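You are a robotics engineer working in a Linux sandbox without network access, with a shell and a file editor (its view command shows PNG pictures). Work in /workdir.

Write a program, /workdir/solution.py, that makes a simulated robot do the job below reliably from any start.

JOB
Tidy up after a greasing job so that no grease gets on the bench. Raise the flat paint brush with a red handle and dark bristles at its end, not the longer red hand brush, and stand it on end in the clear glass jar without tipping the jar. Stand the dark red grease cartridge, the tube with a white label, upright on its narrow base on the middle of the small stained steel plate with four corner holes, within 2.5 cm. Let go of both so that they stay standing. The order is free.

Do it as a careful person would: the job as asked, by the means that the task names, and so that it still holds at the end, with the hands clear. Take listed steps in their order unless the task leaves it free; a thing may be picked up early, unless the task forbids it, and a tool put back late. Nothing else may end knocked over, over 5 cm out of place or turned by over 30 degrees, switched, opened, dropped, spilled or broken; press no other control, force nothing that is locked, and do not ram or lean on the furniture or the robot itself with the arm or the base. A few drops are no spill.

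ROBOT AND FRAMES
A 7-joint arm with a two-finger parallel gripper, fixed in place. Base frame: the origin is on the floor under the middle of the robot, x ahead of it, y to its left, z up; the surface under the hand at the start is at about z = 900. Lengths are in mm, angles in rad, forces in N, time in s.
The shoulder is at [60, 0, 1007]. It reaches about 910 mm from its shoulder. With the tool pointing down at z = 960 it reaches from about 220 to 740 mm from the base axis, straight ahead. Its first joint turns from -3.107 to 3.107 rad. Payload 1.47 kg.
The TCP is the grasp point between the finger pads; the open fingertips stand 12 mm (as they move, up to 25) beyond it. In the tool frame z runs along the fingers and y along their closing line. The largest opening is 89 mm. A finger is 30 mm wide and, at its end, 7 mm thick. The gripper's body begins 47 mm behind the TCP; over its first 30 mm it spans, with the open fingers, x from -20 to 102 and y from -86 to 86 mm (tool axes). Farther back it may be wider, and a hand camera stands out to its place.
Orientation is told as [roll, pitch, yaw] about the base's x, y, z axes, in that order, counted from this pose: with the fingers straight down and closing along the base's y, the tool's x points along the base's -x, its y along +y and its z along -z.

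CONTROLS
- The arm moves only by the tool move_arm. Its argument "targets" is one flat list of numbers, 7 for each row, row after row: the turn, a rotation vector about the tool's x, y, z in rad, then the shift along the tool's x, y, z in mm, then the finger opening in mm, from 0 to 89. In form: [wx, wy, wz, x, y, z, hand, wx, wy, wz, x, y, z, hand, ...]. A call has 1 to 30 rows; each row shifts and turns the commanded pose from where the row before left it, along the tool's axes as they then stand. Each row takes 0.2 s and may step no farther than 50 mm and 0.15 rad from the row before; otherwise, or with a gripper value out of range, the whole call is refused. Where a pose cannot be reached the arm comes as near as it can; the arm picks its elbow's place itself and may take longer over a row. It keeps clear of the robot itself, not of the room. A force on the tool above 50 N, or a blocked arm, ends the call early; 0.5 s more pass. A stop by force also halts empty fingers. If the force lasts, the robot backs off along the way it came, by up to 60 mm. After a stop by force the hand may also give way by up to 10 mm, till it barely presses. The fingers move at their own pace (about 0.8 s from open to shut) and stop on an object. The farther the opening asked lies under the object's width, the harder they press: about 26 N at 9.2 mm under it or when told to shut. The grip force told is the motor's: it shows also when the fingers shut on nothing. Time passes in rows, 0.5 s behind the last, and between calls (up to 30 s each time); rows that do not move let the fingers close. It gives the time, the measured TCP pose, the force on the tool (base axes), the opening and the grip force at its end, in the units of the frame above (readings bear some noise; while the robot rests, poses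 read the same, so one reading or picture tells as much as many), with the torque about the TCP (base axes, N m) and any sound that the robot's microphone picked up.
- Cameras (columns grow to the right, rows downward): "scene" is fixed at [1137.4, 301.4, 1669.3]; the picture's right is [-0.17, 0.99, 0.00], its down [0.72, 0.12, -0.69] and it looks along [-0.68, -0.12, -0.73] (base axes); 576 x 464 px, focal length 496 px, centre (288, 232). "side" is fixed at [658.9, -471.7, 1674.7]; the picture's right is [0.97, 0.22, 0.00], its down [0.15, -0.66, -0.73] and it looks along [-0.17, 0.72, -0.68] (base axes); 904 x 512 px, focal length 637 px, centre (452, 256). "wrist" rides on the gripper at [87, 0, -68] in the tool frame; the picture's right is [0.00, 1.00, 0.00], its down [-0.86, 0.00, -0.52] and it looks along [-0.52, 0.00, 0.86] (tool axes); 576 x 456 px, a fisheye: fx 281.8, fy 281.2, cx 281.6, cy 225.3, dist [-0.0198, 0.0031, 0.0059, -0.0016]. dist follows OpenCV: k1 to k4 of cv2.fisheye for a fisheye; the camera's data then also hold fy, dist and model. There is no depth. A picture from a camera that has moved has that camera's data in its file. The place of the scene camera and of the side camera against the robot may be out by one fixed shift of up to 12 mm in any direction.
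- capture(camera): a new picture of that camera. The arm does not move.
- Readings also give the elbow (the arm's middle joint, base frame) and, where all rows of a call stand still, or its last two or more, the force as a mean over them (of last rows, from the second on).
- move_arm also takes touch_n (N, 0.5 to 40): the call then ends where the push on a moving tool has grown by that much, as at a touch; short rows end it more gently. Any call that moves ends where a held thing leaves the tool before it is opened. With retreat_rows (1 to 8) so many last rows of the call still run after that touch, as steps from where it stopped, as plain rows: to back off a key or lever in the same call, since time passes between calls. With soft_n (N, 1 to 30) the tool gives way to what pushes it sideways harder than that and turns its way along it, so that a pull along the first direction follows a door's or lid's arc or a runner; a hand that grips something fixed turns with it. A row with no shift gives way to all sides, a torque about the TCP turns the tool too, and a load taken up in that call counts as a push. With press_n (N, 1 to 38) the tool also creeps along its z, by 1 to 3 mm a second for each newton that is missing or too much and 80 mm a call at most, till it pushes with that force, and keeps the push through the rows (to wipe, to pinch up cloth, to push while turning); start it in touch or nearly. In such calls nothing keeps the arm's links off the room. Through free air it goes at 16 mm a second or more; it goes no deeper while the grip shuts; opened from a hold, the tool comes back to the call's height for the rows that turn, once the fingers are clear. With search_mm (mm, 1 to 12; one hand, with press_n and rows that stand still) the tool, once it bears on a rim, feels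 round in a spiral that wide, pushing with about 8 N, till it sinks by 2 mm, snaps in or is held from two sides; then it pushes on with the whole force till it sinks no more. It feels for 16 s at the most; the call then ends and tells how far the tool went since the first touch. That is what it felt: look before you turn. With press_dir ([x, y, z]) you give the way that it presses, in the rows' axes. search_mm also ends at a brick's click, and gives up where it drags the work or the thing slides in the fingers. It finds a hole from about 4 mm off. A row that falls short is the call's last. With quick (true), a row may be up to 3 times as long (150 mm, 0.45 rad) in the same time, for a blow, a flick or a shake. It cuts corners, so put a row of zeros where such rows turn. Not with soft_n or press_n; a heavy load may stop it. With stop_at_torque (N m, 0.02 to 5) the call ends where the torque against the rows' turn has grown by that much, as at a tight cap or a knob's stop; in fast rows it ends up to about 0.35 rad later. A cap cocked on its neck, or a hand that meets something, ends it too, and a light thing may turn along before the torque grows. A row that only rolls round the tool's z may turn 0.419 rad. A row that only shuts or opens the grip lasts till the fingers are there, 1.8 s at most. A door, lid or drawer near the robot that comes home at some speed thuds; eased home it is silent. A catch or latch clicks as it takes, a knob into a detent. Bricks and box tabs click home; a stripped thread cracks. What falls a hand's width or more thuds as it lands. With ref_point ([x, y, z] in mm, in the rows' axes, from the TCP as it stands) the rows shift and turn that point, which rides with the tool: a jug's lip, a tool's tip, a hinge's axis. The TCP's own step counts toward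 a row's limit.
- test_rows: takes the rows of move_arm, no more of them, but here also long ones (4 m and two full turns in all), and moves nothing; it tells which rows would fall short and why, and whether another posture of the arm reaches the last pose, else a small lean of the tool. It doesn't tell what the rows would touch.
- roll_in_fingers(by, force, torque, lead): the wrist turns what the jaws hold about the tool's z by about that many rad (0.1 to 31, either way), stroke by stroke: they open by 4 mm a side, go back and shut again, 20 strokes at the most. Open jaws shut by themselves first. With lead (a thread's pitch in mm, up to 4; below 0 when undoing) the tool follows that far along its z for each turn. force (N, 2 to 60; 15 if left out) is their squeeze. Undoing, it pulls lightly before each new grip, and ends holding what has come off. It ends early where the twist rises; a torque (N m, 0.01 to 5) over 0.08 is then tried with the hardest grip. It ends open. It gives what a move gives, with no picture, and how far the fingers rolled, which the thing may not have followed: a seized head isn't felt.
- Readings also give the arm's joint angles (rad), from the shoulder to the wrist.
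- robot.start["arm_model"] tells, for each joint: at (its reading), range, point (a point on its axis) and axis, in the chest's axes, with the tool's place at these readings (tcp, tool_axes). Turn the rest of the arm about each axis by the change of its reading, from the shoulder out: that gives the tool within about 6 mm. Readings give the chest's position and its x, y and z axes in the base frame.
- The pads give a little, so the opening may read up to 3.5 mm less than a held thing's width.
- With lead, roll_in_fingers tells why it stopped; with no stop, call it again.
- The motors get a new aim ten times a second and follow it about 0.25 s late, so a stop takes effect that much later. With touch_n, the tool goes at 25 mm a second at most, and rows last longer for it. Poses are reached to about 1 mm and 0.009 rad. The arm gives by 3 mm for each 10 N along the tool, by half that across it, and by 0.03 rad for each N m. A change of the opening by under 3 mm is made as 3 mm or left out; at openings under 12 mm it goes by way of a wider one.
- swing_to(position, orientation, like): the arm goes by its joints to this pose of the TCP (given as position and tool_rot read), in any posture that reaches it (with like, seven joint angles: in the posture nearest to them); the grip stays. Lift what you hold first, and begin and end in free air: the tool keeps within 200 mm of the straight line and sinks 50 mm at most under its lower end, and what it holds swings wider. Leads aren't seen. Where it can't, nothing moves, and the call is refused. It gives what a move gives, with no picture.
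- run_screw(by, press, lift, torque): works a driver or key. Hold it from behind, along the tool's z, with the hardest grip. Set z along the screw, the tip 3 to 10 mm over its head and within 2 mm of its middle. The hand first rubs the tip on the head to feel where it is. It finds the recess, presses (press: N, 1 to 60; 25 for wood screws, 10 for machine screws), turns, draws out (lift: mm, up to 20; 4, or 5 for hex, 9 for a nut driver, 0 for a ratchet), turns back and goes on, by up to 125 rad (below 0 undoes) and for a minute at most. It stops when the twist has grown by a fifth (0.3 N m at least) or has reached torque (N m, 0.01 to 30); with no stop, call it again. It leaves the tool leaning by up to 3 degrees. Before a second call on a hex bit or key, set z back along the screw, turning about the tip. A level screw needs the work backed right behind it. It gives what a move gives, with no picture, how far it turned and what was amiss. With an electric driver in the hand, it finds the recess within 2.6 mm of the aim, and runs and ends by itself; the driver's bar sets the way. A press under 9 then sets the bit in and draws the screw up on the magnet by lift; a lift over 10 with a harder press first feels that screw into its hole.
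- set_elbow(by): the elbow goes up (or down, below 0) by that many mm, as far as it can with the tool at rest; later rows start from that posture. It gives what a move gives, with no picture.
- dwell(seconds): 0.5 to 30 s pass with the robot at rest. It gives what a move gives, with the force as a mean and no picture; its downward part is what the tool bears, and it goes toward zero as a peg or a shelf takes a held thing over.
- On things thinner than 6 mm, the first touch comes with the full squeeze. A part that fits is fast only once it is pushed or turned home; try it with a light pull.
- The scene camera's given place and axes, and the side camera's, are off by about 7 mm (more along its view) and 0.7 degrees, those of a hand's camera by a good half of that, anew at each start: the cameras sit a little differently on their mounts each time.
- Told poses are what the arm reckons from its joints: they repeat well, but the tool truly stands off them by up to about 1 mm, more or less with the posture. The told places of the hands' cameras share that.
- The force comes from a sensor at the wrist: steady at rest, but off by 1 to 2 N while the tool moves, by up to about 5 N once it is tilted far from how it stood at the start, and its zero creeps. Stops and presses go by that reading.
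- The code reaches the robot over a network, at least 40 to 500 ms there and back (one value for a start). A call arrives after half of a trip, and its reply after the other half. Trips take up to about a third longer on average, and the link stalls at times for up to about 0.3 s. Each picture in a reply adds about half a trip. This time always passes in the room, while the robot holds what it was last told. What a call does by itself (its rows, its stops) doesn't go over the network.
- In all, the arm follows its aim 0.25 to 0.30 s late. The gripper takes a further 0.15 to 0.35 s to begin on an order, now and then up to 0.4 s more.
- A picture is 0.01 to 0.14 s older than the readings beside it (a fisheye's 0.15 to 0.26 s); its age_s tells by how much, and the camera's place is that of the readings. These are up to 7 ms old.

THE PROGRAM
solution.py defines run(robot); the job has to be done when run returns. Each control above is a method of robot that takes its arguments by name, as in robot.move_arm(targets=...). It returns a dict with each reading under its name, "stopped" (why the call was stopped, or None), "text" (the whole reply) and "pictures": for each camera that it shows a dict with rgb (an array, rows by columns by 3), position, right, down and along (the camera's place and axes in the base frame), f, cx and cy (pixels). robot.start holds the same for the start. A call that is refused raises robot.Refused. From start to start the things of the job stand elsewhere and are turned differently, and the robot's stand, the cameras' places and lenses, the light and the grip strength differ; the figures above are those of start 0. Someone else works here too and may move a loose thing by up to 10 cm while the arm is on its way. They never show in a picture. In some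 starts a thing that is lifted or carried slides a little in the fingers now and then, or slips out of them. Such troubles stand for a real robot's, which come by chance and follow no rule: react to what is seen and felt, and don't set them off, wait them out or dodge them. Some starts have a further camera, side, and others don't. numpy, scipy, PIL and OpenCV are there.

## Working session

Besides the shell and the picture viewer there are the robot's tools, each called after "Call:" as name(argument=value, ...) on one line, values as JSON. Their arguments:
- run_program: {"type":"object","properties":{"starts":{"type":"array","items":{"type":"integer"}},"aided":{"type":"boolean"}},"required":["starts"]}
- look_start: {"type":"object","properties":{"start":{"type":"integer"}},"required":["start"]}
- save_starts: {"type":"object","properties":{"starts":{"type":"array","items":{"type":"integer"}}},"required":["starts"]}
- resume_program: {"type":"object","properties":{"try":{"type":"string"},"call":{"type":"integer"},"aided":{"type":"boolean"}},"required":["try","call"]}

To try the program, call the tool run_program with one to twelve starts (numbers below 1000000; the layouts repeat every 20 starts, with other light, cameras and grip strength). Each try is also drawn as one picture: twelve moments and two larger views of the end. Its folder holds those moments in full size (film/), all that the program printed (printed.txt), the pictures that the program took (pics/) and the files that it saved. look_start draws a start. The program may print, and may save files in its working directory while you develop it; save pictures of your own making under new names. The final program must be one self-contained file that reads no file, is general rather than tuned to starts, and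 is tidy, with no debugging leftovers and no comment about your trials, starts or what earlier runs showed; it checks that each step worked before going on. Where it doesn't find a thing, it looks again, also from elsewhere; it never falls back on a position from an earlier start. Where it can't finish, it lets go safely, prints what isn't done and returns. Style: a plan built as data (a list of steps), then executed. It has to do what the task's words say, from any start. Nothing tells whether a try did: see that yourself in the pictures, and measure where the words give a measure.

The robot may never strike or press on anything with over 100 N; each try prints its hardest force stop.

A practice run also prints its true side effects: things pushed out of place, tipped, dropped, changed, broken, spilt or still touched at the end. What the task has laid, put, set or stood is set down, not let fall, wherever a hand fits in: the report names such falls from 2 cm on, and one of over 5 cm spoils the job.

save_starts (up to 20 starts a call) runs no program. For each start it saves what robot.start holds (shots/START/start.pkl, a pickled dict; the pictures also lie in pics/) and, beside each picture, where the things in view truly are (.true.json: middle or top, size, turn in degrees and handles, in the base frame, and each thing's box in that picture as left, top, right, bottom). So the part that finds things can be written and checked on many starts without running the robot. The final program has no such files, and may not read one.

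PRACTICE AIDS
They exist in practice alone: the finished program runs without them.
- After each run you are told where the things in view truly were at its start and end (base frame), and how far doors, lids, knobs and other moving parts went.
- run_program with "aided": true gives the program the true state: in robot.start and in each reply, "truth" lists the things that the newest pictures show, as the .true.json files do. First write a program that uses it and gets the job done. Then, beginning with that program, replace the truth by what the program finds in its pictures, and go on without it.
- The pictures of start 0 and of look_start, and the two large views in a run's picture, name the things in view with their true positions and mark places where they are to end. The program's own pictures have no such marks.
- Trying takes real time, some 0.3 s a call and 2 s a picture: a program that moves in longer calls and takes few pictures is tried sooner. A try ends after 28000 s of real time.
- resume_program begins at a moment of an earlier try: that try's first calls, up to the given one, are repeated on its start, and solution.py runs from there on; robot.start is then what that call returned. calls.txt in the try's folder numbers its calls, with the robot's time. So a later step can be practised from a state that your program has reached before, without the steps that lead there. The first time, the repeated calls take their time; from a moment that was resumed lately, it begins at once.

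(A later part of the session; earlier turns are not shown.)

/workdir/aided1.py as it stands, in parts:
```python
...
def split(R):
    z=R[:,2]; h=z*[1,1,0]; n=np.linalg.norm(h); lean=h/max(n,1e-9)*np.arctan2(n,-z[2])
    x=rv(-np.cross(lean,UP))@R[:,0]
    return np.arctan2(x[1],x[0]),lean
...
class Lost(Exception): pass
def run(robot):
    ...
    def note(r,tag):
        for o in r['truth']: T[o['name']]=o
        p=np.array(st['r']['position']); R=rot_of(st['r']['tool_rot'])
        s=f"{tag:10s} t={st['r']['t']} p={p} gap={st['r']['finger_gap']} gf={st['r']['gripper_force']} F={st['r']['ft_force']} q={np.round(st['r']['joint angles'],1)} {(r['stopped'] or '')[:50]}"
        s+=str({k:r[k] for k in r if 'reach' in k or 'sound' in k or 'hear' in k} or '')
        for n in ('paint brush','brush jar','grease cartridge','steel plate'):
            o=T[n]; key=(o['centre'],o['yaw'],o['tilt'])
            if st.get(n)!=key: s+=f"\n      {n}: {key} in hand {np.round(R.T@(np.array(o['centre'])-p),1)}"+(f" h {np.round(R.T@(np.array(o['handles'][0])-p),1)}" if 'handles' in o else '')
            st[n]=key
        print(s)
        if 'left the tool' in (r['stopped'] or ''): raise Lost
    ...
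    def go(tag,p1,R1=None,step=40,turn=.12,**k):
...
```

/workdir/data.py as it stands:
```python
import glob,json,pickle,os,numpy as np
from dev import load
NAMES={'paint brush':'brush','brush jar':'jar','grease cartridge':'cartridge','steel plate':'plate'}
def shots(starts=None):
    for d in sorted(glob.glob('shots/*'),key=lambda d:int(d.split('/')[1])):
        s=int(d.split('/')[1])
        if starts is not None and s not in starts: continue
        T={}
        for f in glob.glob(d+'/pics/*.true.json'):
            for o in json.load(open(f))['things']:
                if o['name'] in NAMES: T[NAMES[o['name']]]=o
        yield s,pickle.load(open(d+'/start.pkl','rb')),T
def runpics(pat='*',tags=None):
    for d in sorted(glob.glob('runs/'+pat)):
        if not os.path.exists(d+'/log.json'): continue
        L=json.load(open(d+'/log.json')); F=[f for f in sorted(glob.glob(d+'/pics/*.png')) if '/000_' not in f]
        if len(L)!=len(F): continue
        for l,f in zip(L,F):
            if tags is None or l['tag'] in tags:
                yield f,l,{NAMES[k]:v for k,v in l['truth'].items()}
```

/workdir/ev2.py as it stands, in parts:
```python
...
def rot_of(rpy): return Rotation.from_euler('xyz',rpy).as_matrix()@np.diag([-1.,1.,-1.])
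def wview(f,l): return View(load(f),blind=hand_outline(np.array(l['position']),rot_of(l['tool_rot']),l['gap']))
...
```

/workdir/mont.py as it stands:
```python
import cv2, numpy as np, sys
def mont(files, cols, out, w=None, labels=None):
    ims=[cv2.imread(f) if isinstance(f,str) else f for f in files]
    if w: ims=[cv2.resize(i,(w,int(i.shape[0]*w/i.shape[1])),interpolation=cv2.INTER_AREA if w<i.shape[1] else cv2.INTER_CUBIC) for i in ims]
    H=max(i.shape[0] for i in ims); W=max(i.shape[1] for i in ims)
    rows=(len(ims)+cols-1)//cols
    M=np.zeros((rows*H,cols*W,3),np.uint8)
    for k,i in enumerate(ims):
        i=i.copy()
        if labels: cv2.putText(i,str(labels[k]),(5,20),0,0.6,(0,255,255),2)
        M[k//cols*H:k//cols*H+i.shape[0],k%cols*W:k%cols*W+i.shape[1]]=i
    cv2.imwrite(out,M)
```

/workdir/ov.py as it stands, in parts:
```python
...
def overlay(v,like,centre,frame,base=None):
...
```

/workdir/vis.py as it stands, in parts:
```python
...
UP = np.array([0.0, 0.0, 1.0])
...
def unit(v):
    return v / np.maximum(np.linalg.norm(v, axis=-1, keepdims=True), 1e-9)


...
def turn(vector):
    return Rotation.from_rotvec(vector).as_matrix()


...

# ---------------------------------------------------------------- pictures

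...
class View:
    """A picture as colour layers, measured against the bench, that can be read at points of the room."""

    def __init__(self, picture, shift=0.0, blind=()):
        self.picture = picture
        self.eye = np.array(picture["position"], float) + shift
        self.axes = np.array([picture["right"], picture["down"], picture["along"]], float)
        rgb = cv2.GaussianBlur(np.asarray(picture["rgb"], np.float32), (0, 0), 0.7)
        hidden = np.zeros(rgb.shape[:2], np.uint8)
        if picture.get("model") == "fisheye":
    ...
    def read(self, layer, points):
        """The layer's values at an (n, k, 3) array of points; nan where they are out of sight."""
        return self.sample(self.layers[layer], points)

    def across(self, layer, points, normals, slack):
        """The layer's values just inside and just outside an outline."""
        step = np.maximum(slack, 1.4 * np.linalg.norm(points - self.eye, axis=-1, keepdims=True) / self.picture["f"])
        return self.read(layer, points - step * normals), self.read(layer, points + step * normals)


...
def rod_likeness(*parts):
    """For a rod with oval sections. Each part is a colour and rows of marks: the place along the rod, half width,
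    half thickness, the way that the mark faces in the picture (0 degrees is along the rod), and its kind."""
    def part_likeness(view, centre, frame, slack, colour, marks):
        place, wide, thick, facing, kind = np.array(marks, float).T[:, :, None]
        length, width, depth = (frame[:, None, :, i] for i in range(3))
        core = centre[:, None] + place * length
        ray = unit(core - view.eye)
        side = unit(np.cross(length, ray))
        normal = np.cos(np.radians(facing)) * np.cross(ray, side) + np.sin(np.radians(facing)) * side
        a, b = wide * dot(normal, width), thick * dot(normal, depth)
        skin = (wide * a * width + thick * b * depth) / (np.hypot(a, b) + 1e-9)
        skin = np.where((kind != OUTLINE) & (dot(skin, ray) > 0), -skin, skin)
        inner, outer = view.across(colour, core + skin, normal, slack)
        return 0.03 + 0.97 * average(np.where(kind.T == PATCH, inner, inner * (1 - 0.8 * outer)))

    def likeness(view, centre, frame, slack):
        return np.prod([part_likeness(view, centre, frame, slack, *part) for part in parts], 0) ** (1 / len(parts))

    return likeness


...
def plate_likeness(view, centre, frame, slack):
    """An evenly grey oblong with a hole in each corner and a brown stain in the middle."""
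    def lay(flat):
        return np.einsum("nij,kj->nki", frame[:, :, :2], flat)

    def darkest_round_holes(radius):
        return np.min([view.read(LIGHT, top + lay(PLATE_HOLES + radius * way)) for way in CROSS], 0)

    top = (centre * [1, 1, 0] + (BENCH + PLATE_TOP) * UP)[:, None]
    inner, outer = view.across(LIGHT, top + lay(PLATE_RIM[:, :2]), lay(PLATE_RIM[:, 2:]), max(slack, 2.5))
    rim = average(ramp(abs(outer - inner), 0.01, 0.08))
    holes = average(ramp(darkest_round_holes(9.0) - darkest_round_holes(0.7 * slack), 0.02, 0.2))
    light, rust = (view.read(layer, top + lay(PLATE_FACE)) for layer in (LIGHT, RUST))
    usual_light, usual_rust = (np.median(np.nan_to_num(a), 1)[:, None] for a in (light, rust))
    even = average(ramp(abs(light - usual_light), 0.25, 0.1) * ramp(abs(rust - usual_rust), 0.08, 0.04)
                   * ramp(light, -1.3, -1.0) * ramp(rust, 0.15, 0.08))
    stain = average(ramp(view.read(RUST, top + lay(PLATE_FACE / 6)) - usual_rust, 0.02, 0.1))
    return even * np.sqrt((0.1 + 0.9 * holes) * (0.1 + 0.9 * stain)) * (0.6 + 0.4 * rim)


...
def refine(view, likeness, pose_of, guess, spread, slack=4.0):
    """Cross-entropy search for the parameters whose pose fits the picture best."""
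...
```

```bash
cd /workdir && cat > ev4.py <<'E'
from vis import *
from data import *
from dev import load
from ev2 import rot_of,wview
from ov import overlay
from mont import mont
np.set_printoptions(precision=1,suppress=True,linewidth=200)
def inhand(v,like,p,R,c,F,pivot,spread):
    def pose_of(q):
        W=turn(q[:,3:4]*[0,1,0]); 
        return p+(pivot+W@(c-pivot)+q[:,:3])@R.T,R@W@F
    f=refine(v,like,pose_of,[0,0,0,0],spread,slack=3)
    return f.score,R.T@(f.centre-p),R.T@f.frame,f
A=[]
for f,l,T in runpics('00[56]*',['gripped cart','lifted cart','over plate','on plate']):
    if l['cam']!='wrist' or l['gap']<10: continue
    p=np.array(l['position']); R=rot_of(l['tool_rot']); v=wview(f,l)
    b=T['cartridge']; tc=R.T@(np.array(b['centre'])-p)
    if l['tag']=='gripped cart':
        e=R.T@UP; n=unit(np.cross(e,[0,1,0])); F=np.column_stack([e,np.cross(n,e),n]); c=e*(995-p[2]); g=np.zeros(3)
        s,c0,F0,_=inhand(v,cartridge_likeness,p,R,c,F,g,(3,1,3,.03)); t0=tc
        print(f.split('/')[1],'ref',round(s,2),c0,'nominal',c,'true',tc,'pitch',np.degrees(np.arcsin([e[0],F0[0,0]])))
        continue
    s,c1,F1,fx=inhand(v,cartridge_likeness,p,R,c,F,g,(3,1,3,.08))
    print('   ',l['tag'][:6],round(s,2),'dpitch',round(np.degrees(np.arcsin(F1[0,0])-np.arcsin(F0[0,0])),1),'tilt',b['tilt'],'centre',c1-c0,tc-t0)
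    if l['tag']=='over plate': A+=[i[100:400,150:430] for i in overlay(v,cartridge_likeness,fx.centre,fx.frame)[:2]]
mont(A,6,'view/a.png')
E
python3 ev4.py; OMP_NUM_THREADS=1 python3 ev2.py brush,cartridge
```

```text
005_start0 ref 0.65 [-3.4  0.6 63.6] nominal [-2.7  0.2 64.1] true [-4.2 -0.2 64.1] pitch [2.4 3.8]
    lifted 0.67 dpitch 0.0 tilt 0 centre [-0.3  0.3  0.3] [-0.2 -0.1  0.3]
    over p 0.68 dpitch -0.9 tilt 0 centre [-0.6  0.   2.2] [ 0.5  0.5 -0.3]
    on pla 0.7 dpitch -0.3 tilt 0 centre [0.1 0.4 0.4] [0.1 0.9 0.3]
005_start1 ref 0.65 [ 2.7 -3.6 64.1] nominal [ 0.5 -0.1 64.7] true [ 0.9  0.2 64.7] pitch [-0.4  0.3]
    lifted 0.67 dpitch -0.3 tilt 0 centre [-0.1 -0.7  0. ] [-0.1 -0.8 -0.6]
    over p 0.68 dpitch -1.0 tilt 0 centre [-0.4 -0.4  2.2] [ 0.2 -0.4  0.2]
    on pla 0.69 dpitch -0.5 tilt 0 centre [-0.3 -0.2  0.8] [-0.6  0.1 -0.2]
005_start6 ref 0.63 [ 1.  -1.1 64.9] nominal [-0.1 -0.5 64.5] true [ 0.1 -0.5 64.5] pitch [0.1 1.1]
    lifted 0.65 dpitch 0.3 tilt 0 centre [ 0.4  0.1 -0.5] [ 0.3 -0.1  0.5]
    over p 0.69 dpitch -0.9 tilt 1 centre [-0.5  0.4  2.4] [ 0.4  0.3 -0.2]
    on pla 0.7 dpitch -0.4 tilt 1 centre [-0.2  0.2  1.2] [ 0.4  0.1 -0.7]
005_start8 ref 0.51 [-34.3   0.7  57.6] nominal [-39.2   0.2  52.7] true [-39.7  -0.   52.3] pitch [36.7 37.1]
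    lifted 0.53 dpitch 5.1 tilt 0 centre [-9.5  0.5 -2.6] [-0.7  1.2  0.5]
    over p 0.54 dpitch 3.7 tilt 0 centre [-8.  -1.  -1.7] [ 0.6  0.7 -0.3]
    on pla 0.54 dpitch 3.4 tilt 0 centre [-8.4 -0.7 -1.5] [-0.1  0.4 -0.2]
006_start0 ref 0.64 [-2.3  0.5 65.5] nominal [-2.4 -0.1 65.7] true [-2.7  0.1 65.6] pitch [2.1 3.4]
    lifted 0.67 dpitch -0.2 tilt 0 centre [-0.1  0.3  0.7] [ 0.3 -0.1  0.3]
    over p 0.69 dpitch -0.5 tilt 0 centre [-0.3  0.7  0.8] [ 0.2  0.1 -0.1]
    on pla 0.7 dpitch -0.1 tilt 0 centre [-0.5  0.4  1.2] [-0.1 -0.5  0.2]
006_start2 ref 0.63 [ 2.5 -0.1 66.1] nominal [ 0.2  0.1 65. ] true [ 1.2  0.4 65. ] pitch [-0.2  1. ]
    lifted 0.65 dpitch 0.1 tilt 0 centre [ 0.6  0.3 -0.8] [ 0.6 -0.2 -0.1]
    over p 0.69 dpitch -0.4 tilt 0 centre [-0.2  0.5  0.7] [ 0.1  0.2 -0. ]
    on pla 0.67 dpitch 0.1 tilt 0 centre [ 0.1  0.5 -0. ] [-0.1 -0.8  0.3]
006_start3 ref 0.66 [-1.2 -0.3 62.6] nominal [ 0.   0.1 65.3] true [ 0.  -0.1 65.3] pitch [-0.   0.7]
    lifted 0.68 dpitch -0.2 tilt 0 centre [-0.2  0.2 -0. ] [-0.9 -0.1 -0.6]
    over p 0.69 dpitch -0.8 tilt 0 centre [0.1 0.1 1.6] [ 0.1 -0.7  0.4]
    on pla 0.69 dpitch -0.4 tilt 0 centre [-0.1  0.2  1.6] [-0.5 -0.9  0.9]
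006_start4 ref 0.65 [ 0.1 -1.4 64.2] nominal [ 0.3  0.2 65.9] true [ 0.2 -0.3 65.9] pitch [-0.2  0.5]
    lifted 0.66 dpitch -0.1 tilt 0 centre [-0.4  0.5  0.9] [-0.8  0.2 -0.2]
    over p 0.68 dpitch -0.9 tilt 0 centre [-0.5  0.1  1.6] [-0.3 -0.2  0.3]
    on pla 0.69 dpitch -0.6 tilt 0 centre [-1.1  0.7  1.2] [-1.   0.2  0.1]
006_start5 ref 0.61 [-11.4  -1.   59.7] nominal [-11.7  -0.1  64.1] true [-12.3  -0.4  64. ] pitch [10.4  9.7]
    lifted 0.63 dpitch 0.5 tilt 0 centre [ 0.3  0.3 -0.3] [ 0.1  0.1 -0.4]
    over p 0.69 dpitch 0.1 tilt 0 centre [ 0.1  0.4 -0.1] [-0.1 -0.1  0.4]
    on pla 0.69 dpitch 0.3 tilt 0 centre [-0.2  0.6  0.1] [-0.2  0.   0.4]
006_start7 ref 0.62 [ 2.2 -2.7 62.7] nominal [ 0.1 -0.2 64.1] true [ 0.2 -0.4 64.1] pitch [-0.1  0.9]
    lifted 0.64 dpitch 0.0 tilt 0 centre [0.  0.2 0.4] [ 0.6 -0.3  0.1]
    over p 0.5 dpitch -16.7 tilt 91 centre [24.   0.3  7.6] [ 8.4 -3.7 96.6]
brush look paint brush [0:0.85/0.33 -1,2] [0:0.87/0.47 -2,2] [0:0.89/0.45 -1,2] [1:0.92/0.33 5,4] [6:0.91/0.42 3,4] [8:0.94/0.46 2,2] [8:0.93/0.46 2,2] [0:0.86/0.34 -1,2] [2:0.94/0.30 3,-0] [3:0.88/0.47 -2,2] [3:0.85/0.43 -1,2] [4:0.84/0.35 0,3] [5:0.76/0.45 -2,-1] [7:0.95/0.45 -0,3]
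brush over brush [0:0.86/0.36 3,-0] [0:0.88/0.45 3,0] [0:0.83/0.53 3,-0] [0:0.81/0.51 2,-1] [1:0.99/0.37 7,4] [6:0.89/0.43 7,0] [6:0.85/0.51 6,-0] [8:0.86/0.42 9,0] [8:0.85/0.41 8,0] [0:0.86/0.38 3,0] [2:0.92/0.41 7,0] [3:0.91/0.47 2,2] [3:0.93/0.38 1,2] [4:0.89/0.39 2,1] [5:0.70/0.45 -1,1] [5:0.73/0.46 1,1] [7:0.83/0.49 5,3]
brush at brush [0:0.33/0.48 13,-11] [0:0.71/0.43 5,-1] [0:0.71/0.48 5,-1] [0:0.73/0.46 4,-2] [1:0.77/0.47 10,3] [6:0.41/0.50 18,5] [6:0.61/0.45 12,-0] [8:0.45/0.44 3,-1] [8:0.45/0.45 3,-1] [0:0.82/0.45 5,-1] [2:0.90/0.46 9,-0] [3:0.75/0.52 2,1] [3:0.84/0.43 2,1] [4:0.84/0.46 3,1] [5:0.00/0.48 0,0] [5:0.73/0.47 -1,-1] [7:0.62/0.46 7,-3]
brush look brush jar [0:0.82/0.34 -1,8] [0:0.90/0.51 -5,12] [1:0.87/0.36 5,4] [6:0.90/0.37 1,7] [8:0.91/0.31 2,6] [0:0.82/0.34 -1,8] [2:0.88/0.36 -0,0] [3:0.84/0.42 -1,3] [4:0.84/0.31 -0,7] [5:0.76/0.51 -3,-3] [7:0.85/0.52 -4,10]
cartridge look steel plate [0:0.69/0.41 -3,1] [1:0.71/0.32 2,3] [6:0.73/0.35 1,-2] [8:0.85/0.52 -0,-5] [0:0.70/0.41 -3,0] [2:0.60/0.42 6,2] [3:0.86/0.38 -2,-2] [4:0.82/0.40 0,1] [5:0.92/0.45 2,4] [7:0.71/0.35 2,3]
cartridge look grease cartridge [0:0.00/0.46 0,0] [1:0.54/0.39 0,1] [6:0.00/0.35 0,0] [8:0.62/0.40 -4,-1] [0:0.00/0.44 0,0] [2:0.55/0.35 -0,-1] [3:0.43/0.35 -1,-0] [4:0.48/0.35 -2,-0] [5:0.39/0.36 -2,-1] [7:0.00/0.44 0,0]
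cartridge over cart [0:0.65/0.45 1,-1] [1:0.70/0.31 2,5] [6:0.61/0.34 2,1] [8:0.65/0.37 10,-0] [0:0.65/0.40 1,-1] [2:0.64/0.33 3,1] [3:0.76/0.34 -2,0] [4:0.73/0.33 -0,1] [5:0.63/0.39 -1,0] [7:0.64/0.40 2,2]
cartridge at cart [0:0.68/0.44 -0,-2] [1:0.71/0.46 1,4] [6:0.64/0.38 2,0] [8:0.62/0.44 9,0] [0:0.66/0.44 0,-2] [2:0.65/0.45 1,0] [3:0.79/0.40 -2,0] [4:0.74/0.39 -1,1] [5:0.76/0.37 -2,0] [7:0.67/0.46 1,2]
cartridge end [0:0.73/0.31 -2,1] [1:0.75/0.32 1,4] [6:0.73/0.29 -1,1] [8:0.55/0.42 5,-4] [0:0.72/0.33 -2,-0] [2:0.56/0.30 0,-0] [3:0.71/0.29 -2,-1] [4:0.69/0.32 -2,2] [5:0.58/0.32 -0,1]
```

View /workdir/view/a.png

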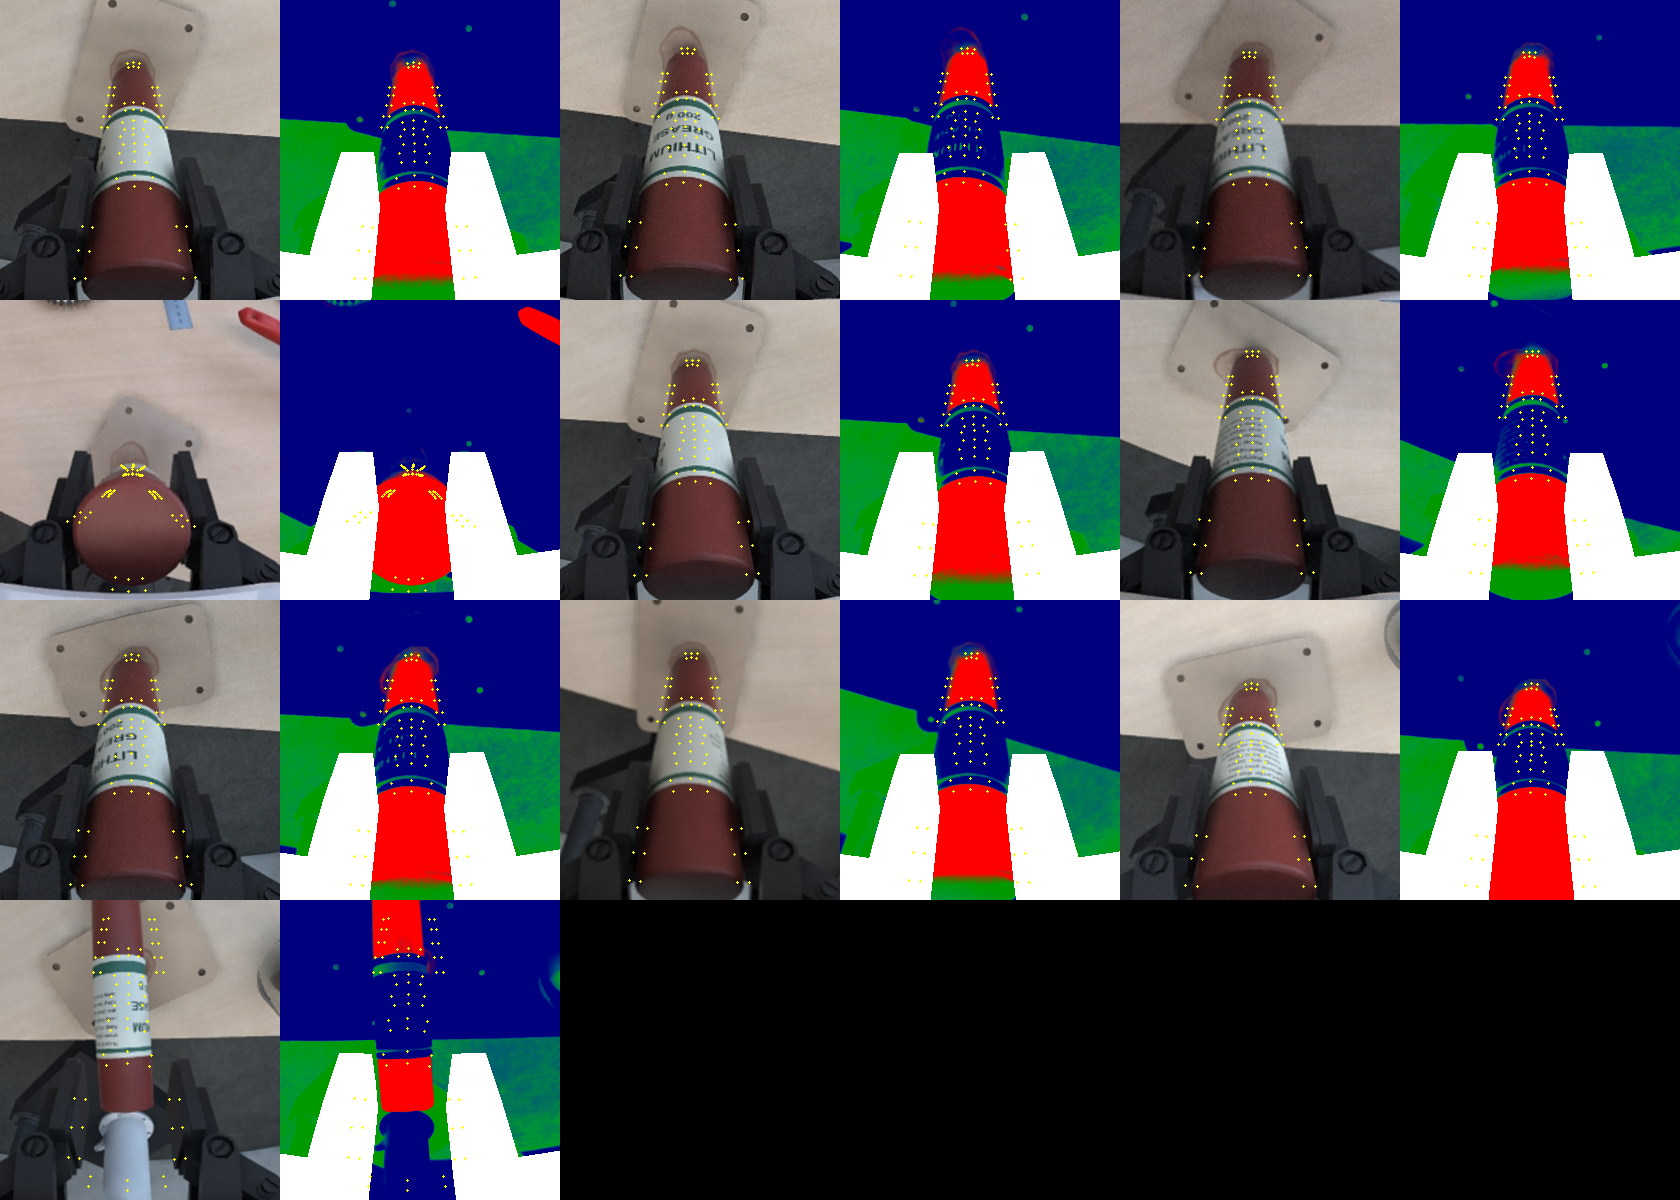

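```bash
cd /workdir && cat > solution.py <<'E'
"""Stand the grease cartridge on the steel plate and the paint brush, bristles down, in the glass jar.

Things are found by fitting simple colour models to the pictures: roughly in the fixed cameras, then closely in the
wrist camera. PLAN, at the end of the file, lists the steps. A step that does not work raises Setback; the hand then
lets go safely and the goal is begun anew from what the cameras show. Lengths are in mm and angles in rad.
"""
from collections import namedtuple
from dataclasses import dataclass
from itertools import product

import cv2
import numpy as np
from scipy.spatial.transform import Rotation


class Setback(Exception):
    """A step did not work."""


class Missing(Setback):
    """A thing is nowhere to be seen."""


# ---------------------------------------------------------------- geometry

UP = np.array([0.0, 0.0, 1.0])
FLAT = np.array([1.0, 1.0, 0.0])
SHOULDER = np.array([60.0, 0.0, 1007.0])
BENCH = 900.0


def unit(v):
    return v / np.maximum(np.linalg.norm(v, axis=-1, keepdims=True), 1e-9)


def dot(a, b):
    return np.sum(a * b, axis=-1, keepdims=True)


def ramp(x, low, high):
    return np.clip((x - low) / (high - low), 0, 1)


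def wrap(angle):
    return (angle + np.pi) % (2 * np.pi) - np.pi


def toward(angle):
    return np.stack([np.cos(angle), np.sin(angle), np.zeros_like(angle)], -1)


def bearing(v):
    return np.arctan2(v[..., 1], v[..., 0])


def azimuth(point):
    return bearing(point - SHOULDER)


def at_height(point, z):
    return point * FLAT + z * UP


def apart(a, b):
    return np.linalg.norm((a - b) * FLAT, axis=-1)


# ---------------------------------------------------------------- pictures

RED, DARK, PLAIN, WOOD, LIGHT, RUST, GREEN = range(7)


class View:
    """A picture as colour layers, measured against the bench, that can be read at points of the room."""

    def __init__(self, picture, blind=()):
        """blind: convex clouds of points that hide whatever lies behind them."""
        self.picture = picture
        self.eye = np.array(picture["position"], float)
        self.axes = np.array([picture["right"], picture["down"], picture["along"]], float)
        rgb = cv2.GaussianBlur(np.asarray(picture["rgb"], np.float32), (0, 0), 0.7)
        hidden = np.zeros(rgb.shape[:2], np.uint8)
        if picture.get("model") == "fisheye":
            rows, columns = np.indices(hidden.shape)
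            hidden[np.hypot(columns - picture["cx"], rows - picture["cy"]) > 1.08 * picture["f"]] = 1
        for cloud in blind:
            cv2.fillConvexPoly(hidden, cv2.convexHull(self.pixels(cloud).astype(np.int32)), 1)
        rgb[hidden > 0] = np.nan

        wood = self.sample(rgb, bench_grid(20.0)[:, None])[:, 0]
        wood = wood[(wood.min(1) > 70) & (wood[:, 0] > 0.97 * wood[:, 2])]
        wood = np.median(wood, 0) if len(wood) > 30 else np.array([185, 175, 165], np.float32)
        r, g, b = np.moveaxis(np.log((rgb + 10) / (wood + 10)), 2, 0)
        light, rust = (r + g + b) / 3, r - (g + b) / 2
        red = ramp(rust, 0.06, 0.28) * ramp(g - b, 0.35, 0.2)
        self.layers = {
            RED: red,
            DARK: ramp(light, -0.4, -1.0) * (1 - red),
            PLAIN: ramp(light, -1.2, -0.7) * (1 - red),
            WOOD: ramp(abs(light), 0.55, 0.35) * ramp(abs(r - b), 0.16, 0.08),
            LIGHT: light,
            RUST: rust,
            GREEN: cv2.sepFilter2D(g - 0.75 * r - 0.25 * b, -1, np.full(5, 0.2), np.full(5, 0.2)),
        }

    def pixels(self, points):
        pic = self.picture
        x, y, z = np.moveaxis((points - self.eye) @ self.axes.T, -1, 0)
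        if pic.get("model") == "fisheye":
            off = np.hypot(x, y) + 1e-9
            angle = np.arctan2(off, z)
            scale = angle * np.polyval([*pic["dist"][::-1], 1], np.minimum(angle, 1.4) ** 2) / off
        else:
            scale = 1 / np.maximum(z, 1)
        return np.stack([pic["cx"] + pic["f"] * scale * x, pic["cy"] + pic.get("fy", pic["f"]) * scale * y], -1)

    def sample(self, image, points):
        where = self.pixels(points).astype(np.float32)
        return cv2.remap(np.asarray(image, np.float32), where, None, cv2.INTER_LINEAR, borderValue=(np.nan,) * 3)

    def read(self, layer, points):
        """The layer's values at an (n, k, 3) array of points; nan where they are out of sight."""
        return self.sample(self.layers[layer], points)

    def astride(self, layer, points, normals, slack):
        """The layer's values just inside and just outside an outline."""
        pixel = np.linalg.norm(points - self.eye, axis=-1, keepdims=True) / self.picture["f"]
        step = np.maximum(slack, 1.4 * pixel) * normals
        return self.read(layer, points - step), self.read(layer, points + step)


def bench_grid(pitch, near=None, radius=900.0):
    """Points at bench height: round one place, or all that the arm can reach."""
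    line = np.arange(-radius, radius + 1, pitch)
    x, y = (a.ravel() for a in np.meshgrid(line, line))
    keep = np.hypot(x, y) <= radius
    if near is None:
        near, keep = SHOULDER, keep & (np.hypot(x, y) > 280) & (x > -200)
    return at_height(near, BENCH) + np.column_stack([x, y, 0 * x])[keep]


def average(cues, unseen=0.3):
    return np.where(np.isnan(cues), unseen, cues).mean(1)


# ---------------------------------------------------------------- what the things look like
# A likeness function rates n poses at once, from 0 to 1, and lets edges be off by `slack`. A pose is a centre and a
# frame whose columns are the thing's length, width and thickness.

OUTLINE, BAND, PATCH = range(3)


def rod_likeness(*parts):
    """For a rod with oval sections. Each part is a colour and rows of marks: the place along the rod, half width,
    half thickness, the way that the mark faces in the picture (degrees from the rod's length), and its kind."""
    def part_likeness(view, centre, frame, slack, colour, marks):
        place, wide, thick, facing, kind = np.array(marks, float).T[:, :, None]
        length, width, depth = (frame[:, None, :, i] for i in range(3))
        core = centre[:, None] + place * length
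        ray = unit(core - view.eye)
        side = unit(np.cross(length, ray))
        normal = np.cos(np.radians(facing)) * np.cross(ray, side) + np.sin(np.radians(facing)) * side
        a, b = wide * dot(normal, width), thick * dot(normal, depth)
        skin = (wide * a * width + thick * b * depth) / (np.hypot(a, b) + 1e-9)
        skin = np.where((kind != OUTLINE) & (dot(skin, ray) > 0), -skin, skin)
        inner, outer = view.astride(colour, core + skin, normal, slack)
        return 0.03 + 0.97 * average(np.where(kind.T == PATCH, inner, inner * (1 - 0.8 * outer)))

    def likeness(view, centre, frame, slack):
        return np.prod([part_likeness(view, centre, frame, slack, *part) for part in parts], 0) ** (1 / len(parts))

    return likeness


def flanks(*sections):
    return [(*section, facing, OUTLINE) for section in sections for facing in (-90, 90)]


def across(section, facing, kind):
    return [(*section, facing + off, kind) for off in (-14, 0, 14)]


HANDLE = (RED, flanks((-96, 13, 7), (-88, 14.2, 7), (-78, 14.7, 7), (-60, 13, 7), (-45, 10.5, 7), (-33, 9.5, 7),
                      (-20, 11, 7), (-10, 16, 7), (0, 20, 7), (11, 23, 7))
          + [(-97 - 13 * np.cos(a), 13 * abs(np.sin(a)), 4, 180 + np.degrees(a), OUTLINE) for a in (-.8, -.3, .3, .8)]
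          + across((17, 10, 8), 0, BAND))
FERRULE = (PLAIN, across((17, 10, 8), 180, BAND) + across((36, 20, 8), 0, PATCH) + across((54, 10, 8), 0, BAND))
BRISTLES = (DARK, flanks((64, 25, 7), (80, 25, 6), (96, 25, 5)) + across((54, 10, 8), 180, BAND)
            + across((80, 20, 6), 0, PATCH) + across((108, 10, 3), 0, OUTLINE))
brush_likeness = rod_likeness(HANDLE, FERRULE, BRISTLES)
handle_likeness = rod_likeness(HANDLE)

TUBE = 18.3, 18.3
cartridge_likeness = rod_likeness(
    (RED, flanks(*[(place, *TUBE) for place in (-88, -70, -50, -32, -16)])
     + across((-95, *TUBE), 180, OUTLINE) + across((-9, *TUBE), 0, BAND)),
    (PLAIN, across((14, *TUBE), 0, PATCH) + across((28, *TUBE), 0, PATCH) + across((42, *TUBE), 0, PATCH)),
    (RED, flanks(*[(place, *TUBE) for place in (65, 77, 89)])
     + across((95, *TUBE), 0, OUTLINE) + across((58, *TUBE), 180, BAND)),
)

JAR_RADIUS, JAR_HEIGHT, JAR_FLOOR = 42.0, 90.0, 7.0


def jar_likeness(view, centre, frame, slack):
    """Glass dims the wood a little all along its outline, and tints it green."""
    foot = at_height(centre, BENCH)[:, None]
    sight = (view.eye - foot) * FLAT
    ring = np.broadcast_to(toward(np.arange(32) * np.pi / 16), (len(centre), 32, 3))
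    ring_height = np.where(dot(ring, sight) > JAR_RADIUS, 0.0, JAR_HEIGHT)
    graze = np.arccos(np.minimum(JAR_RADIUS / (np.linalg.norm(sight, axis=-1) + 1e-9), 1)) * np.repeat([-1, 1], 4)
    walls = toward(bearing(sight) + graze)
    wall_height = np.where(graze != 0, np.tile([15.0, 35.0, 55.0, 75.0], 2), JAR_HEIGHT)[..., None]
    normal = np.concatenate([ring, walls], 1)
    points = foot + JAR_RADIUS * normal + np.concatenate([ring_height, wall_height], 1) * UP
    inner, outer = view.astride(LIGHT, points, normal, slack)
    on_wood = view.read(WOOD, points + (slack + 4) * normal)
    dimmed = ramp(outer - inner, 0.015, 0.08) * ramp(outer - inner, 0.9, 0.6)
    within = points - 14 * normal
    clear = ramp(view.read(LIGHT, within), -0.75, -0.55) * ramp(abs(view.read(RUST, within) + 0.04), 0.14, 0.09)
    tinted = ramp(view.read(GREEN, within) - view.read(GREEN, points + 10 * normal), 0.0, 0.012)
    return (average(on_wood * dimmed + 0.3 * (1 - on_wood))
            * np.sqrt(average(clear) * average(on_wood * tinted + 0.4 * (1 - on_wood))))


PLATE_TOP = 5.0
PLATE_RIM = np.array([(x, side * 48.5, 0, side) for side in (-1, 1) for x in (-55, -33, -11, 11, 33, 55)]
                     + [(side * 73.5, y, side, 0) for side in (-1, 1) for y in (-33, -11, 11, 33)])
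PLATE_HOLES = np.array(list(product((-59.5, 59.5), (-35.5, 35.5))))
PLATE_FACE = np.array([*product((-60, -42, 42, 60), (-18, 18)), *product((-38, 0, 38), (-38, 38))], float)
CROSS = np.array([(1, 0), (-1, 0), (0, 1), (0, -1)])


def plate_likeness(view, centre, frame, slack):
    """An evenly grey oblong with a hole in each corner and a brown stain in the middle."""
    def lay(flat):
        return np.einsum("nij,kj->nki", frame[:, :, :2], flat)

    def darkest_round_holes(radius):
        return np.min([view.read(LIGHT, top + lay(PLATE_HOLES + radius * way)) for way in CROSS], 0)

    def usual(values):
        return np.take_along_axis(np.sort(values), np.isfinite(values).sum(1, keepdims=True) // 2, 1)

    top = centre[:, None]
    inner, outer = view.astride(LIGHT, top + lay(PLATE_RIM[:, :2]), lay(PLATE_RIM[:, 2:]), max(slack, 2.5))
    rim = average(ramp(abs(outer - inner), 0.01, 0.08))
    holes = average(ramp(darkest_round_holes(9.0) - darkest_round_holes(0.7 * slack), 0.02, 0.2))
    light, rust = (view.read(layer, top + lay(PLATE_FACE)) for layer in (LIGHT, RUST))
    even = average(ramp(abs(light - usual(light)), 0.25, 0.1) * ramp(abs(rust - usual(rust)), 0.08, 0.04)
                   * ramp(light, -1.3, -1.0) * ramp(rust, 0.15, 0.08), unseen=0.8)
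    stain = average(ramp(view.read(RUST, top + lay(PLATE_FACE / 6)) - usual(rust), 0.02, 0.1), unseen=0.7)
    return even * np.sqrt((0.1 + 0.9 * holes) * (0.1 + 0.9 * stain)) * (0.6 + 0.4 * rim)


# ---------------------------------------------------------------- finding things

# How a thing is taken: its likeness from close by, the place along it that is gripped, the finger opening before
# and its width there, and the place along it of the end that it is to stand on.
Hold = namedtuple("Hold", "likeness place opening width foot")
# How a thing rests on the bench: its likeness and the score that counts as seen, its centre's height, whether its
# length is upright, the turns to try, a telltale that narrows a wide search (a layer that is higher, by so much, in
# the middle than at a place along it), and how it is taken.
Shape = namedtuple("Shape", "likeness sure height upright turns telltale hold")
Fix = namedtuple("Fix", "score centre frame shape")

ALL_ROUND = np.arange(40) * np.pi / 20
LYING_BRUSH = Shape(brush_likeness, 0.62, 8.5, False, ALL_ROUND, (RED, 0.4, 35),
                    Hold(handle_likeness, -34, 44, 25, 110.5))
LYING_CARTRIDGE = Shape(cartridge_likeness, 0.62, 20.0, False, ALL_ROUND, (PLAIN, 0.3, -40),
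                        Hold(cartridge_likeness, 35, 60, 37, -95))
STANDING_CARTRIDGE = Shape(cartridge_likeness, 0.56, 95.0, True, [0.0], None,
                           Hold(cartridge_likeness, 65, 89, 37, -95))
PLATE = Shape(plate_likeness, 0.55, PLATE_TOP, False, ALL_ROUND[:20], (RUST, 0.06, 45), None)
JAR = Shape(jar_likeness, 0.55, JAR_HEIGHT / 2, True, [0.0], None, None)

SHAPES = {"brush": [LYING_BRUSH], "cartridge": [STANDING_CARTRIDGE, LYING_CARTRIDGE], "plate": [PLATE], "jar": [JAR]}


def refine(view, likeness, pose_of, guess, spread, slack=4.0):
    """Cross-entropy search for the parameters whose pose fits the picture best. Gives the score and them."""
    chance = np.random.default_rng(0)
    guess, spread = np.array(guess, float), np.array(spread, float)
    for narrowing in (1, 1, 0.7, 0.7, 0.5, 0.5, 0.3, 0.3, 0.2, 0.2, 0.2):
        tries = guess + spread * chance.standard_normal((50 * len(guess), len(guess)))
        best = tries[np.argsort(-likeness(view, *pose_of(tries), slack * narrowing))[:6 * len(guess)]]
        guess, spread = best.mean(0), 0.8 * best.std(0) + 0.3 * spread
    return float(likeness(view, *pose_of(guess[None]), 2.0)[0]), guess


def resting(shape, places):
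    """The poses of a shape on the bench, for rows of x, y and turn."""
    along = toward(places[:, 2])
    columns = [along, np.cross(UP, along), np.broadcast_to(UP, along.shape)]
    frame = np.stack(columns[2:] + columns[:2] if shape.upright else columns, -1)
    return at_height(places, BENCH + shape.height), frame


def settle(view, shape, place, likeness):
    """The best fit of a shape close to a given x, y and turn."""
    score, place = refine(view, likeness, lambda places: resting(shape, places), place, (4, 4, 0.06))
    centre, frame = resting(shape, place[None])
    return Fix(score, centre[0], frame[0], shape)


def search(view, shapes, near=None, radius=900.0):
    """Separate fits of the shapes on the bench, best first."""
    def rate(shape, places):
        centre, frame = resting(shape, places)
        rating, likely = np.zeros(len(places)), np.ones(len(places), bool)
        if shape.telltale and radius > 130:
            layer, least, place = shape.telltale
            high, low = view.read(layer, np.stack([centre, centre + place * frame[:, :, 0]], 1)).T
            likely = high - np.nan_to_num(low) > least
        if likely.any():
            rating[likely] = shape.likeness(view, centre[likely], frame[likely], 6.0)
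        return rating

    fixes = []
    grid = bench_grid(7.0, near, radius)
    for shape in shapes:
        places = np.concatenate([at_height(grid, angle) for angle in shape.turns])
        rating = np.concatenate([rate(shape, part) for part in np.array_split(places, len(places) // 10000 + 1)])
        for _ in range(4):
            if rating.max() > 0.15:
                place = places[rating.argmax()]
                rating[apart(places, place) < 30] = 0
                fixes.append(settle(view, shape, place, shape.likeness))
    return sorted(fixes, key=lambda fix: -fix.score)


def spot(view, name, near, radius):
    """Where the named thing is surely seen, or None."""
    return next((fix for fix in search(view, SHAPES[name], near, radius) if fix.score >= fix.shape.sure), None)


def fit_brush_in_jar(view, jar):
    """How well a brush with its bristles on the jar's floor fits the picture, and how far its tip is off centre."""
    def pose_of(rows):
        """Rows: the tip's x and y, the lean as a rotation vector's x and y, and the turn about the length."""
        turn = Rotation.from_rotvec(rows[:, 2:5] * FLAT) * Rotation.from_rotvec(rows[:, 4:] * UP)
        frame = turn.as_matrix() @ np.array([[0, 0, 1], [0, 1, 0], [-1, 0, 0]])
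        tip = at_height(jar + rows[:, :3], BENCH + JAR_FLOOR)
        return tip - LYING_BRUSH.hold.foot * frame[:, :, 0], frame

    offsets, leans = np.arange(-24, 25, 12), np.arange(-0.6, 0.61, 0.075)
    rows = np.array(list(product(offsets, offsets, leans, leans, np.arange(4) * np.pi / 4)))
    rows = rows[np.hypot(rows[:, 2], rows[:, 3]) < 0.65]
    rating = brush_likeness(view, *pose_of(rows), 6.0)
    score, row = max((refine(view, brush_likeness, pose_of, rows[i], (5, 5, 0.04, 0.04, 0.3))
                      for i in np.argsort(-rating)[:4]), key=lambda fit: fit[0])
    return score, np.hypot(*row[:2])


def rod_cloud(centre, frame, radius=22.0, half_length=110.0):
    """Points that enclose a rod."""
    ring = radius * np.roll(toward(np.arange(12) * np.pi / 6), 1, -1)
    return centre + np.concatenate([ring + (place, 0, 0) for place in np.linspace(-1, 1, 9) * half_length]) @ frame.T


# ---------------------------------------------------------------- the arm
# An attitude is (heading, roll, pitch): the camera's side of the hand faces the heading, and the fingers lean from
# straight down toward that side by the pitch, and sideways by the roll.

OPEN = 89.0
FINGERS_DOWN = np.diag([1.0, -1.0, -1.0])
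TOLD_ZERO = np.diag([-1.0, 1.0, -1.0])
WRIST_BACK, WRIST_OFFSET = 247.0, 76.0
FULL_STRETCH = 644.0
TURN_LIMIT = 3.0
CAMERA_DOWN = 0.54       # the pitch at which the wrist camera looks straight down,
CAMERA_AHEAD = 40.0      # and how far ahead of the TCP it then is
CLEAR = 1190.0           # the hand passes over everything at this height
HAND = np.array([*product((60, 110), (-22, 22), (-55,)), *product((-38, 38), (-50, 0, 50), (-47,)),
                 *product((-18, 18), (-70, 70), (-35,)), *product((-60,), (-25, 25), (-80,)),
                 *product((-60, 0), (-70, 0, 70), (-150, -250, -320))], float)


def frame_of(attitude):
    return Rotation.from_euler("ZXY", np.multiply(attitude, (1, 1, -1))).as_matrix() @ FINGERS_DOWN


def wrist_of(position, frame):
    return position - WRIST_BACK * frame[:, 2] - SHOULDER


def stretch(position, frame):
    """The least distance from the shoulder that the forearm's end needs for this pose."""
    wrist = wrist_of(position, frame)
    along = wrist @ frame[:, 2]
    return np.hypot(along, np.linalg.norm(wrist - along * frame[:, 2]) - WRIST_OFFSET)


def within_reach(position, frame):
    while stretch(position, frame) > FULL_STRETCH and apart(position, SHOULDER) > 250:
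        position = position - 2 * toward(azimuth(position))
    return position


def finger_reach(gap):
    """How far the fingertips stand beyond the TCP."""
    return np.interp(gap, (25, 44, 60, 89), (24, 23.3, 21.3, 12))


class Arm:
    def __init__(self, robot):
        self.robot = robot
        self.reading = robot.start
        self.opening = OPEN

    @property
    def position(self):
        return np.array(self.reading["position"], float)

    @property
    def frame(self):
        return Rotation.from_euler("xyz", self.reading["tool_rot"]).as_matrix() @ TOLD_ZERO

    @property
    def attitude(self):
        """Its heading is counted the way that the last joint is wound."""
        heading, roll, pitch = Rotation.from_matrix(self.frame @ FINGERS_DOWN).as_euler("ZXY") * (1, 1, -1)
        wound = azimuth(self.position) - self.reading["joint angles"][6]
        return np.array([wound + wrap(heading - wound), roll, pitch])

    def fingertip_height(self):
        gap = self.reading["finger_gap"]
        corners = np.array(list(product((-15, 15), (-gap / 2 - 7, gap / 2 + 7), (finger_reach(gap),))))
        return (self.position + corners @ self.frame.T)[:, 2].min()

    def clouds(self):
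        """Convex clouds of points that cover the gripper's body, its fingers and their links."""
        gap = self.reading["finger_gap"]
        boxes = [((-20, 40), (-40, 40), (-80, -56))]
        for side in (-1, 1):
            boxes.append(((-17, 17), (side * (gap / 2 - 2), side * (gap / 2 + 12)), (-30, finger_reach(gap) + 2)))
            boxes.append(((-18, 18), (side * (gap / 2 + 2), side * (gap / 2 + 32)), (-60, -27)))
        return [self.position + np.array(list(product(*[np.linspace(*span, 5) for span in box]))) @ self.frame.T
                for box in boxes]

    def picture(self, camera):
        return self.robot.capture(camera=camera)["pictures"][camera]

    def move(self, goal, attitude=None, pace=30.0, point=np.zeros(3), touch=None):
        """Take a point of the tool straight to the goal, `pace` mm a row. Tells whether a touch ended the move."""
        start, begin = self.position + self.frame @ point, self.attitude
        end = begin if attitude is None else np.array(attitude, float)
        if attitude is not None:
            end[0] = azimuth(goal) + wrap(end[0] - azimuth(goal))
        turning = np.linalg.norm(end - begin)
        count = int(max((np.linalg.norm(goal - start) + turning * np.linalg.norm(point)) / pace, turning / 0.09)) + 1
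        position, frame, rows = self.position, self.frame, []
        for share in np.arange(1, count + 1) / count:
            next_frame = frame_of(begin + share * (end - begin))
            shift = within_reach(start + share * (goal - start) - next_frame @ point, next_frame) - position
            shift *= min(1.0, 48.0 / (np.linalg.norm(shift) + 1e-9))
            rows.append([*Rotation.from_matrix(frame.T @ next_frame).as_rotvec(), *(frame.T @ shift), self.opening])
            position, frame = position + shift, next_frame
        guard = {"touch_n": touch} if touch else {}
        for first in range(0, count, 30):
            self.reading = self.robot.move_arm(targets=np.ravel(rows[first:first + 30]).tolist(), **guard)
            stopped = self.reading["stopped"]
            if stopped and touch and "as much as was asked" in stopped:
                return True
            if stopped:
                raise Setback(stopped)
        askew = Rotation.from_matrix(frame.T @ self.frame).magnitude()
        if np.linalg.norm(self.position - position) > 12 or askew > 0.12:
            raise Setback("the arm fell short of its pose")
        return False

    def rise(self, height):
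        if self.position[2] < height - 5:
            self.move(at_height(self.position, height))

    def grip(self, opening):
        self.opening = float(opening)
        self.reading = self.robot.move_arm(targets=[0.0] * 6 + [self.opening])

    def fly(self, goal, attitude):
        """Go high over the bench to a pose; where the arm is twisted, bring the elbow back on top."""
        joints = self.reading["joint angles"]
        twisted = max(abs(joints[2]), abs(joints[4])) > 0.5
        self.rise(CLEAR + 60 * twisted)
        if twisted:
            frame = frame_of(attitude)
            try:
                self.reading = self.robot.swing_to(
                    position=within_reach(at_height(goal, CLEAR + 60), frame).tolist(),
                    orientation=Rotation.from_matrix(frame @ TOLD_ZERO).as_euler("xyz").tolist(),
                    like=[float(azimuth(goal)), 0, 0, 1.7, 0, 1.0, 0])
            except self.robot.Refused:
                print("the arm keeps its posture")
        self.move(goal, attitude)


# ---------------------------------------------------------------- the job

# Where a thing is stood: on what, the heights over the bench of that floor, of its foot on the way there and of its
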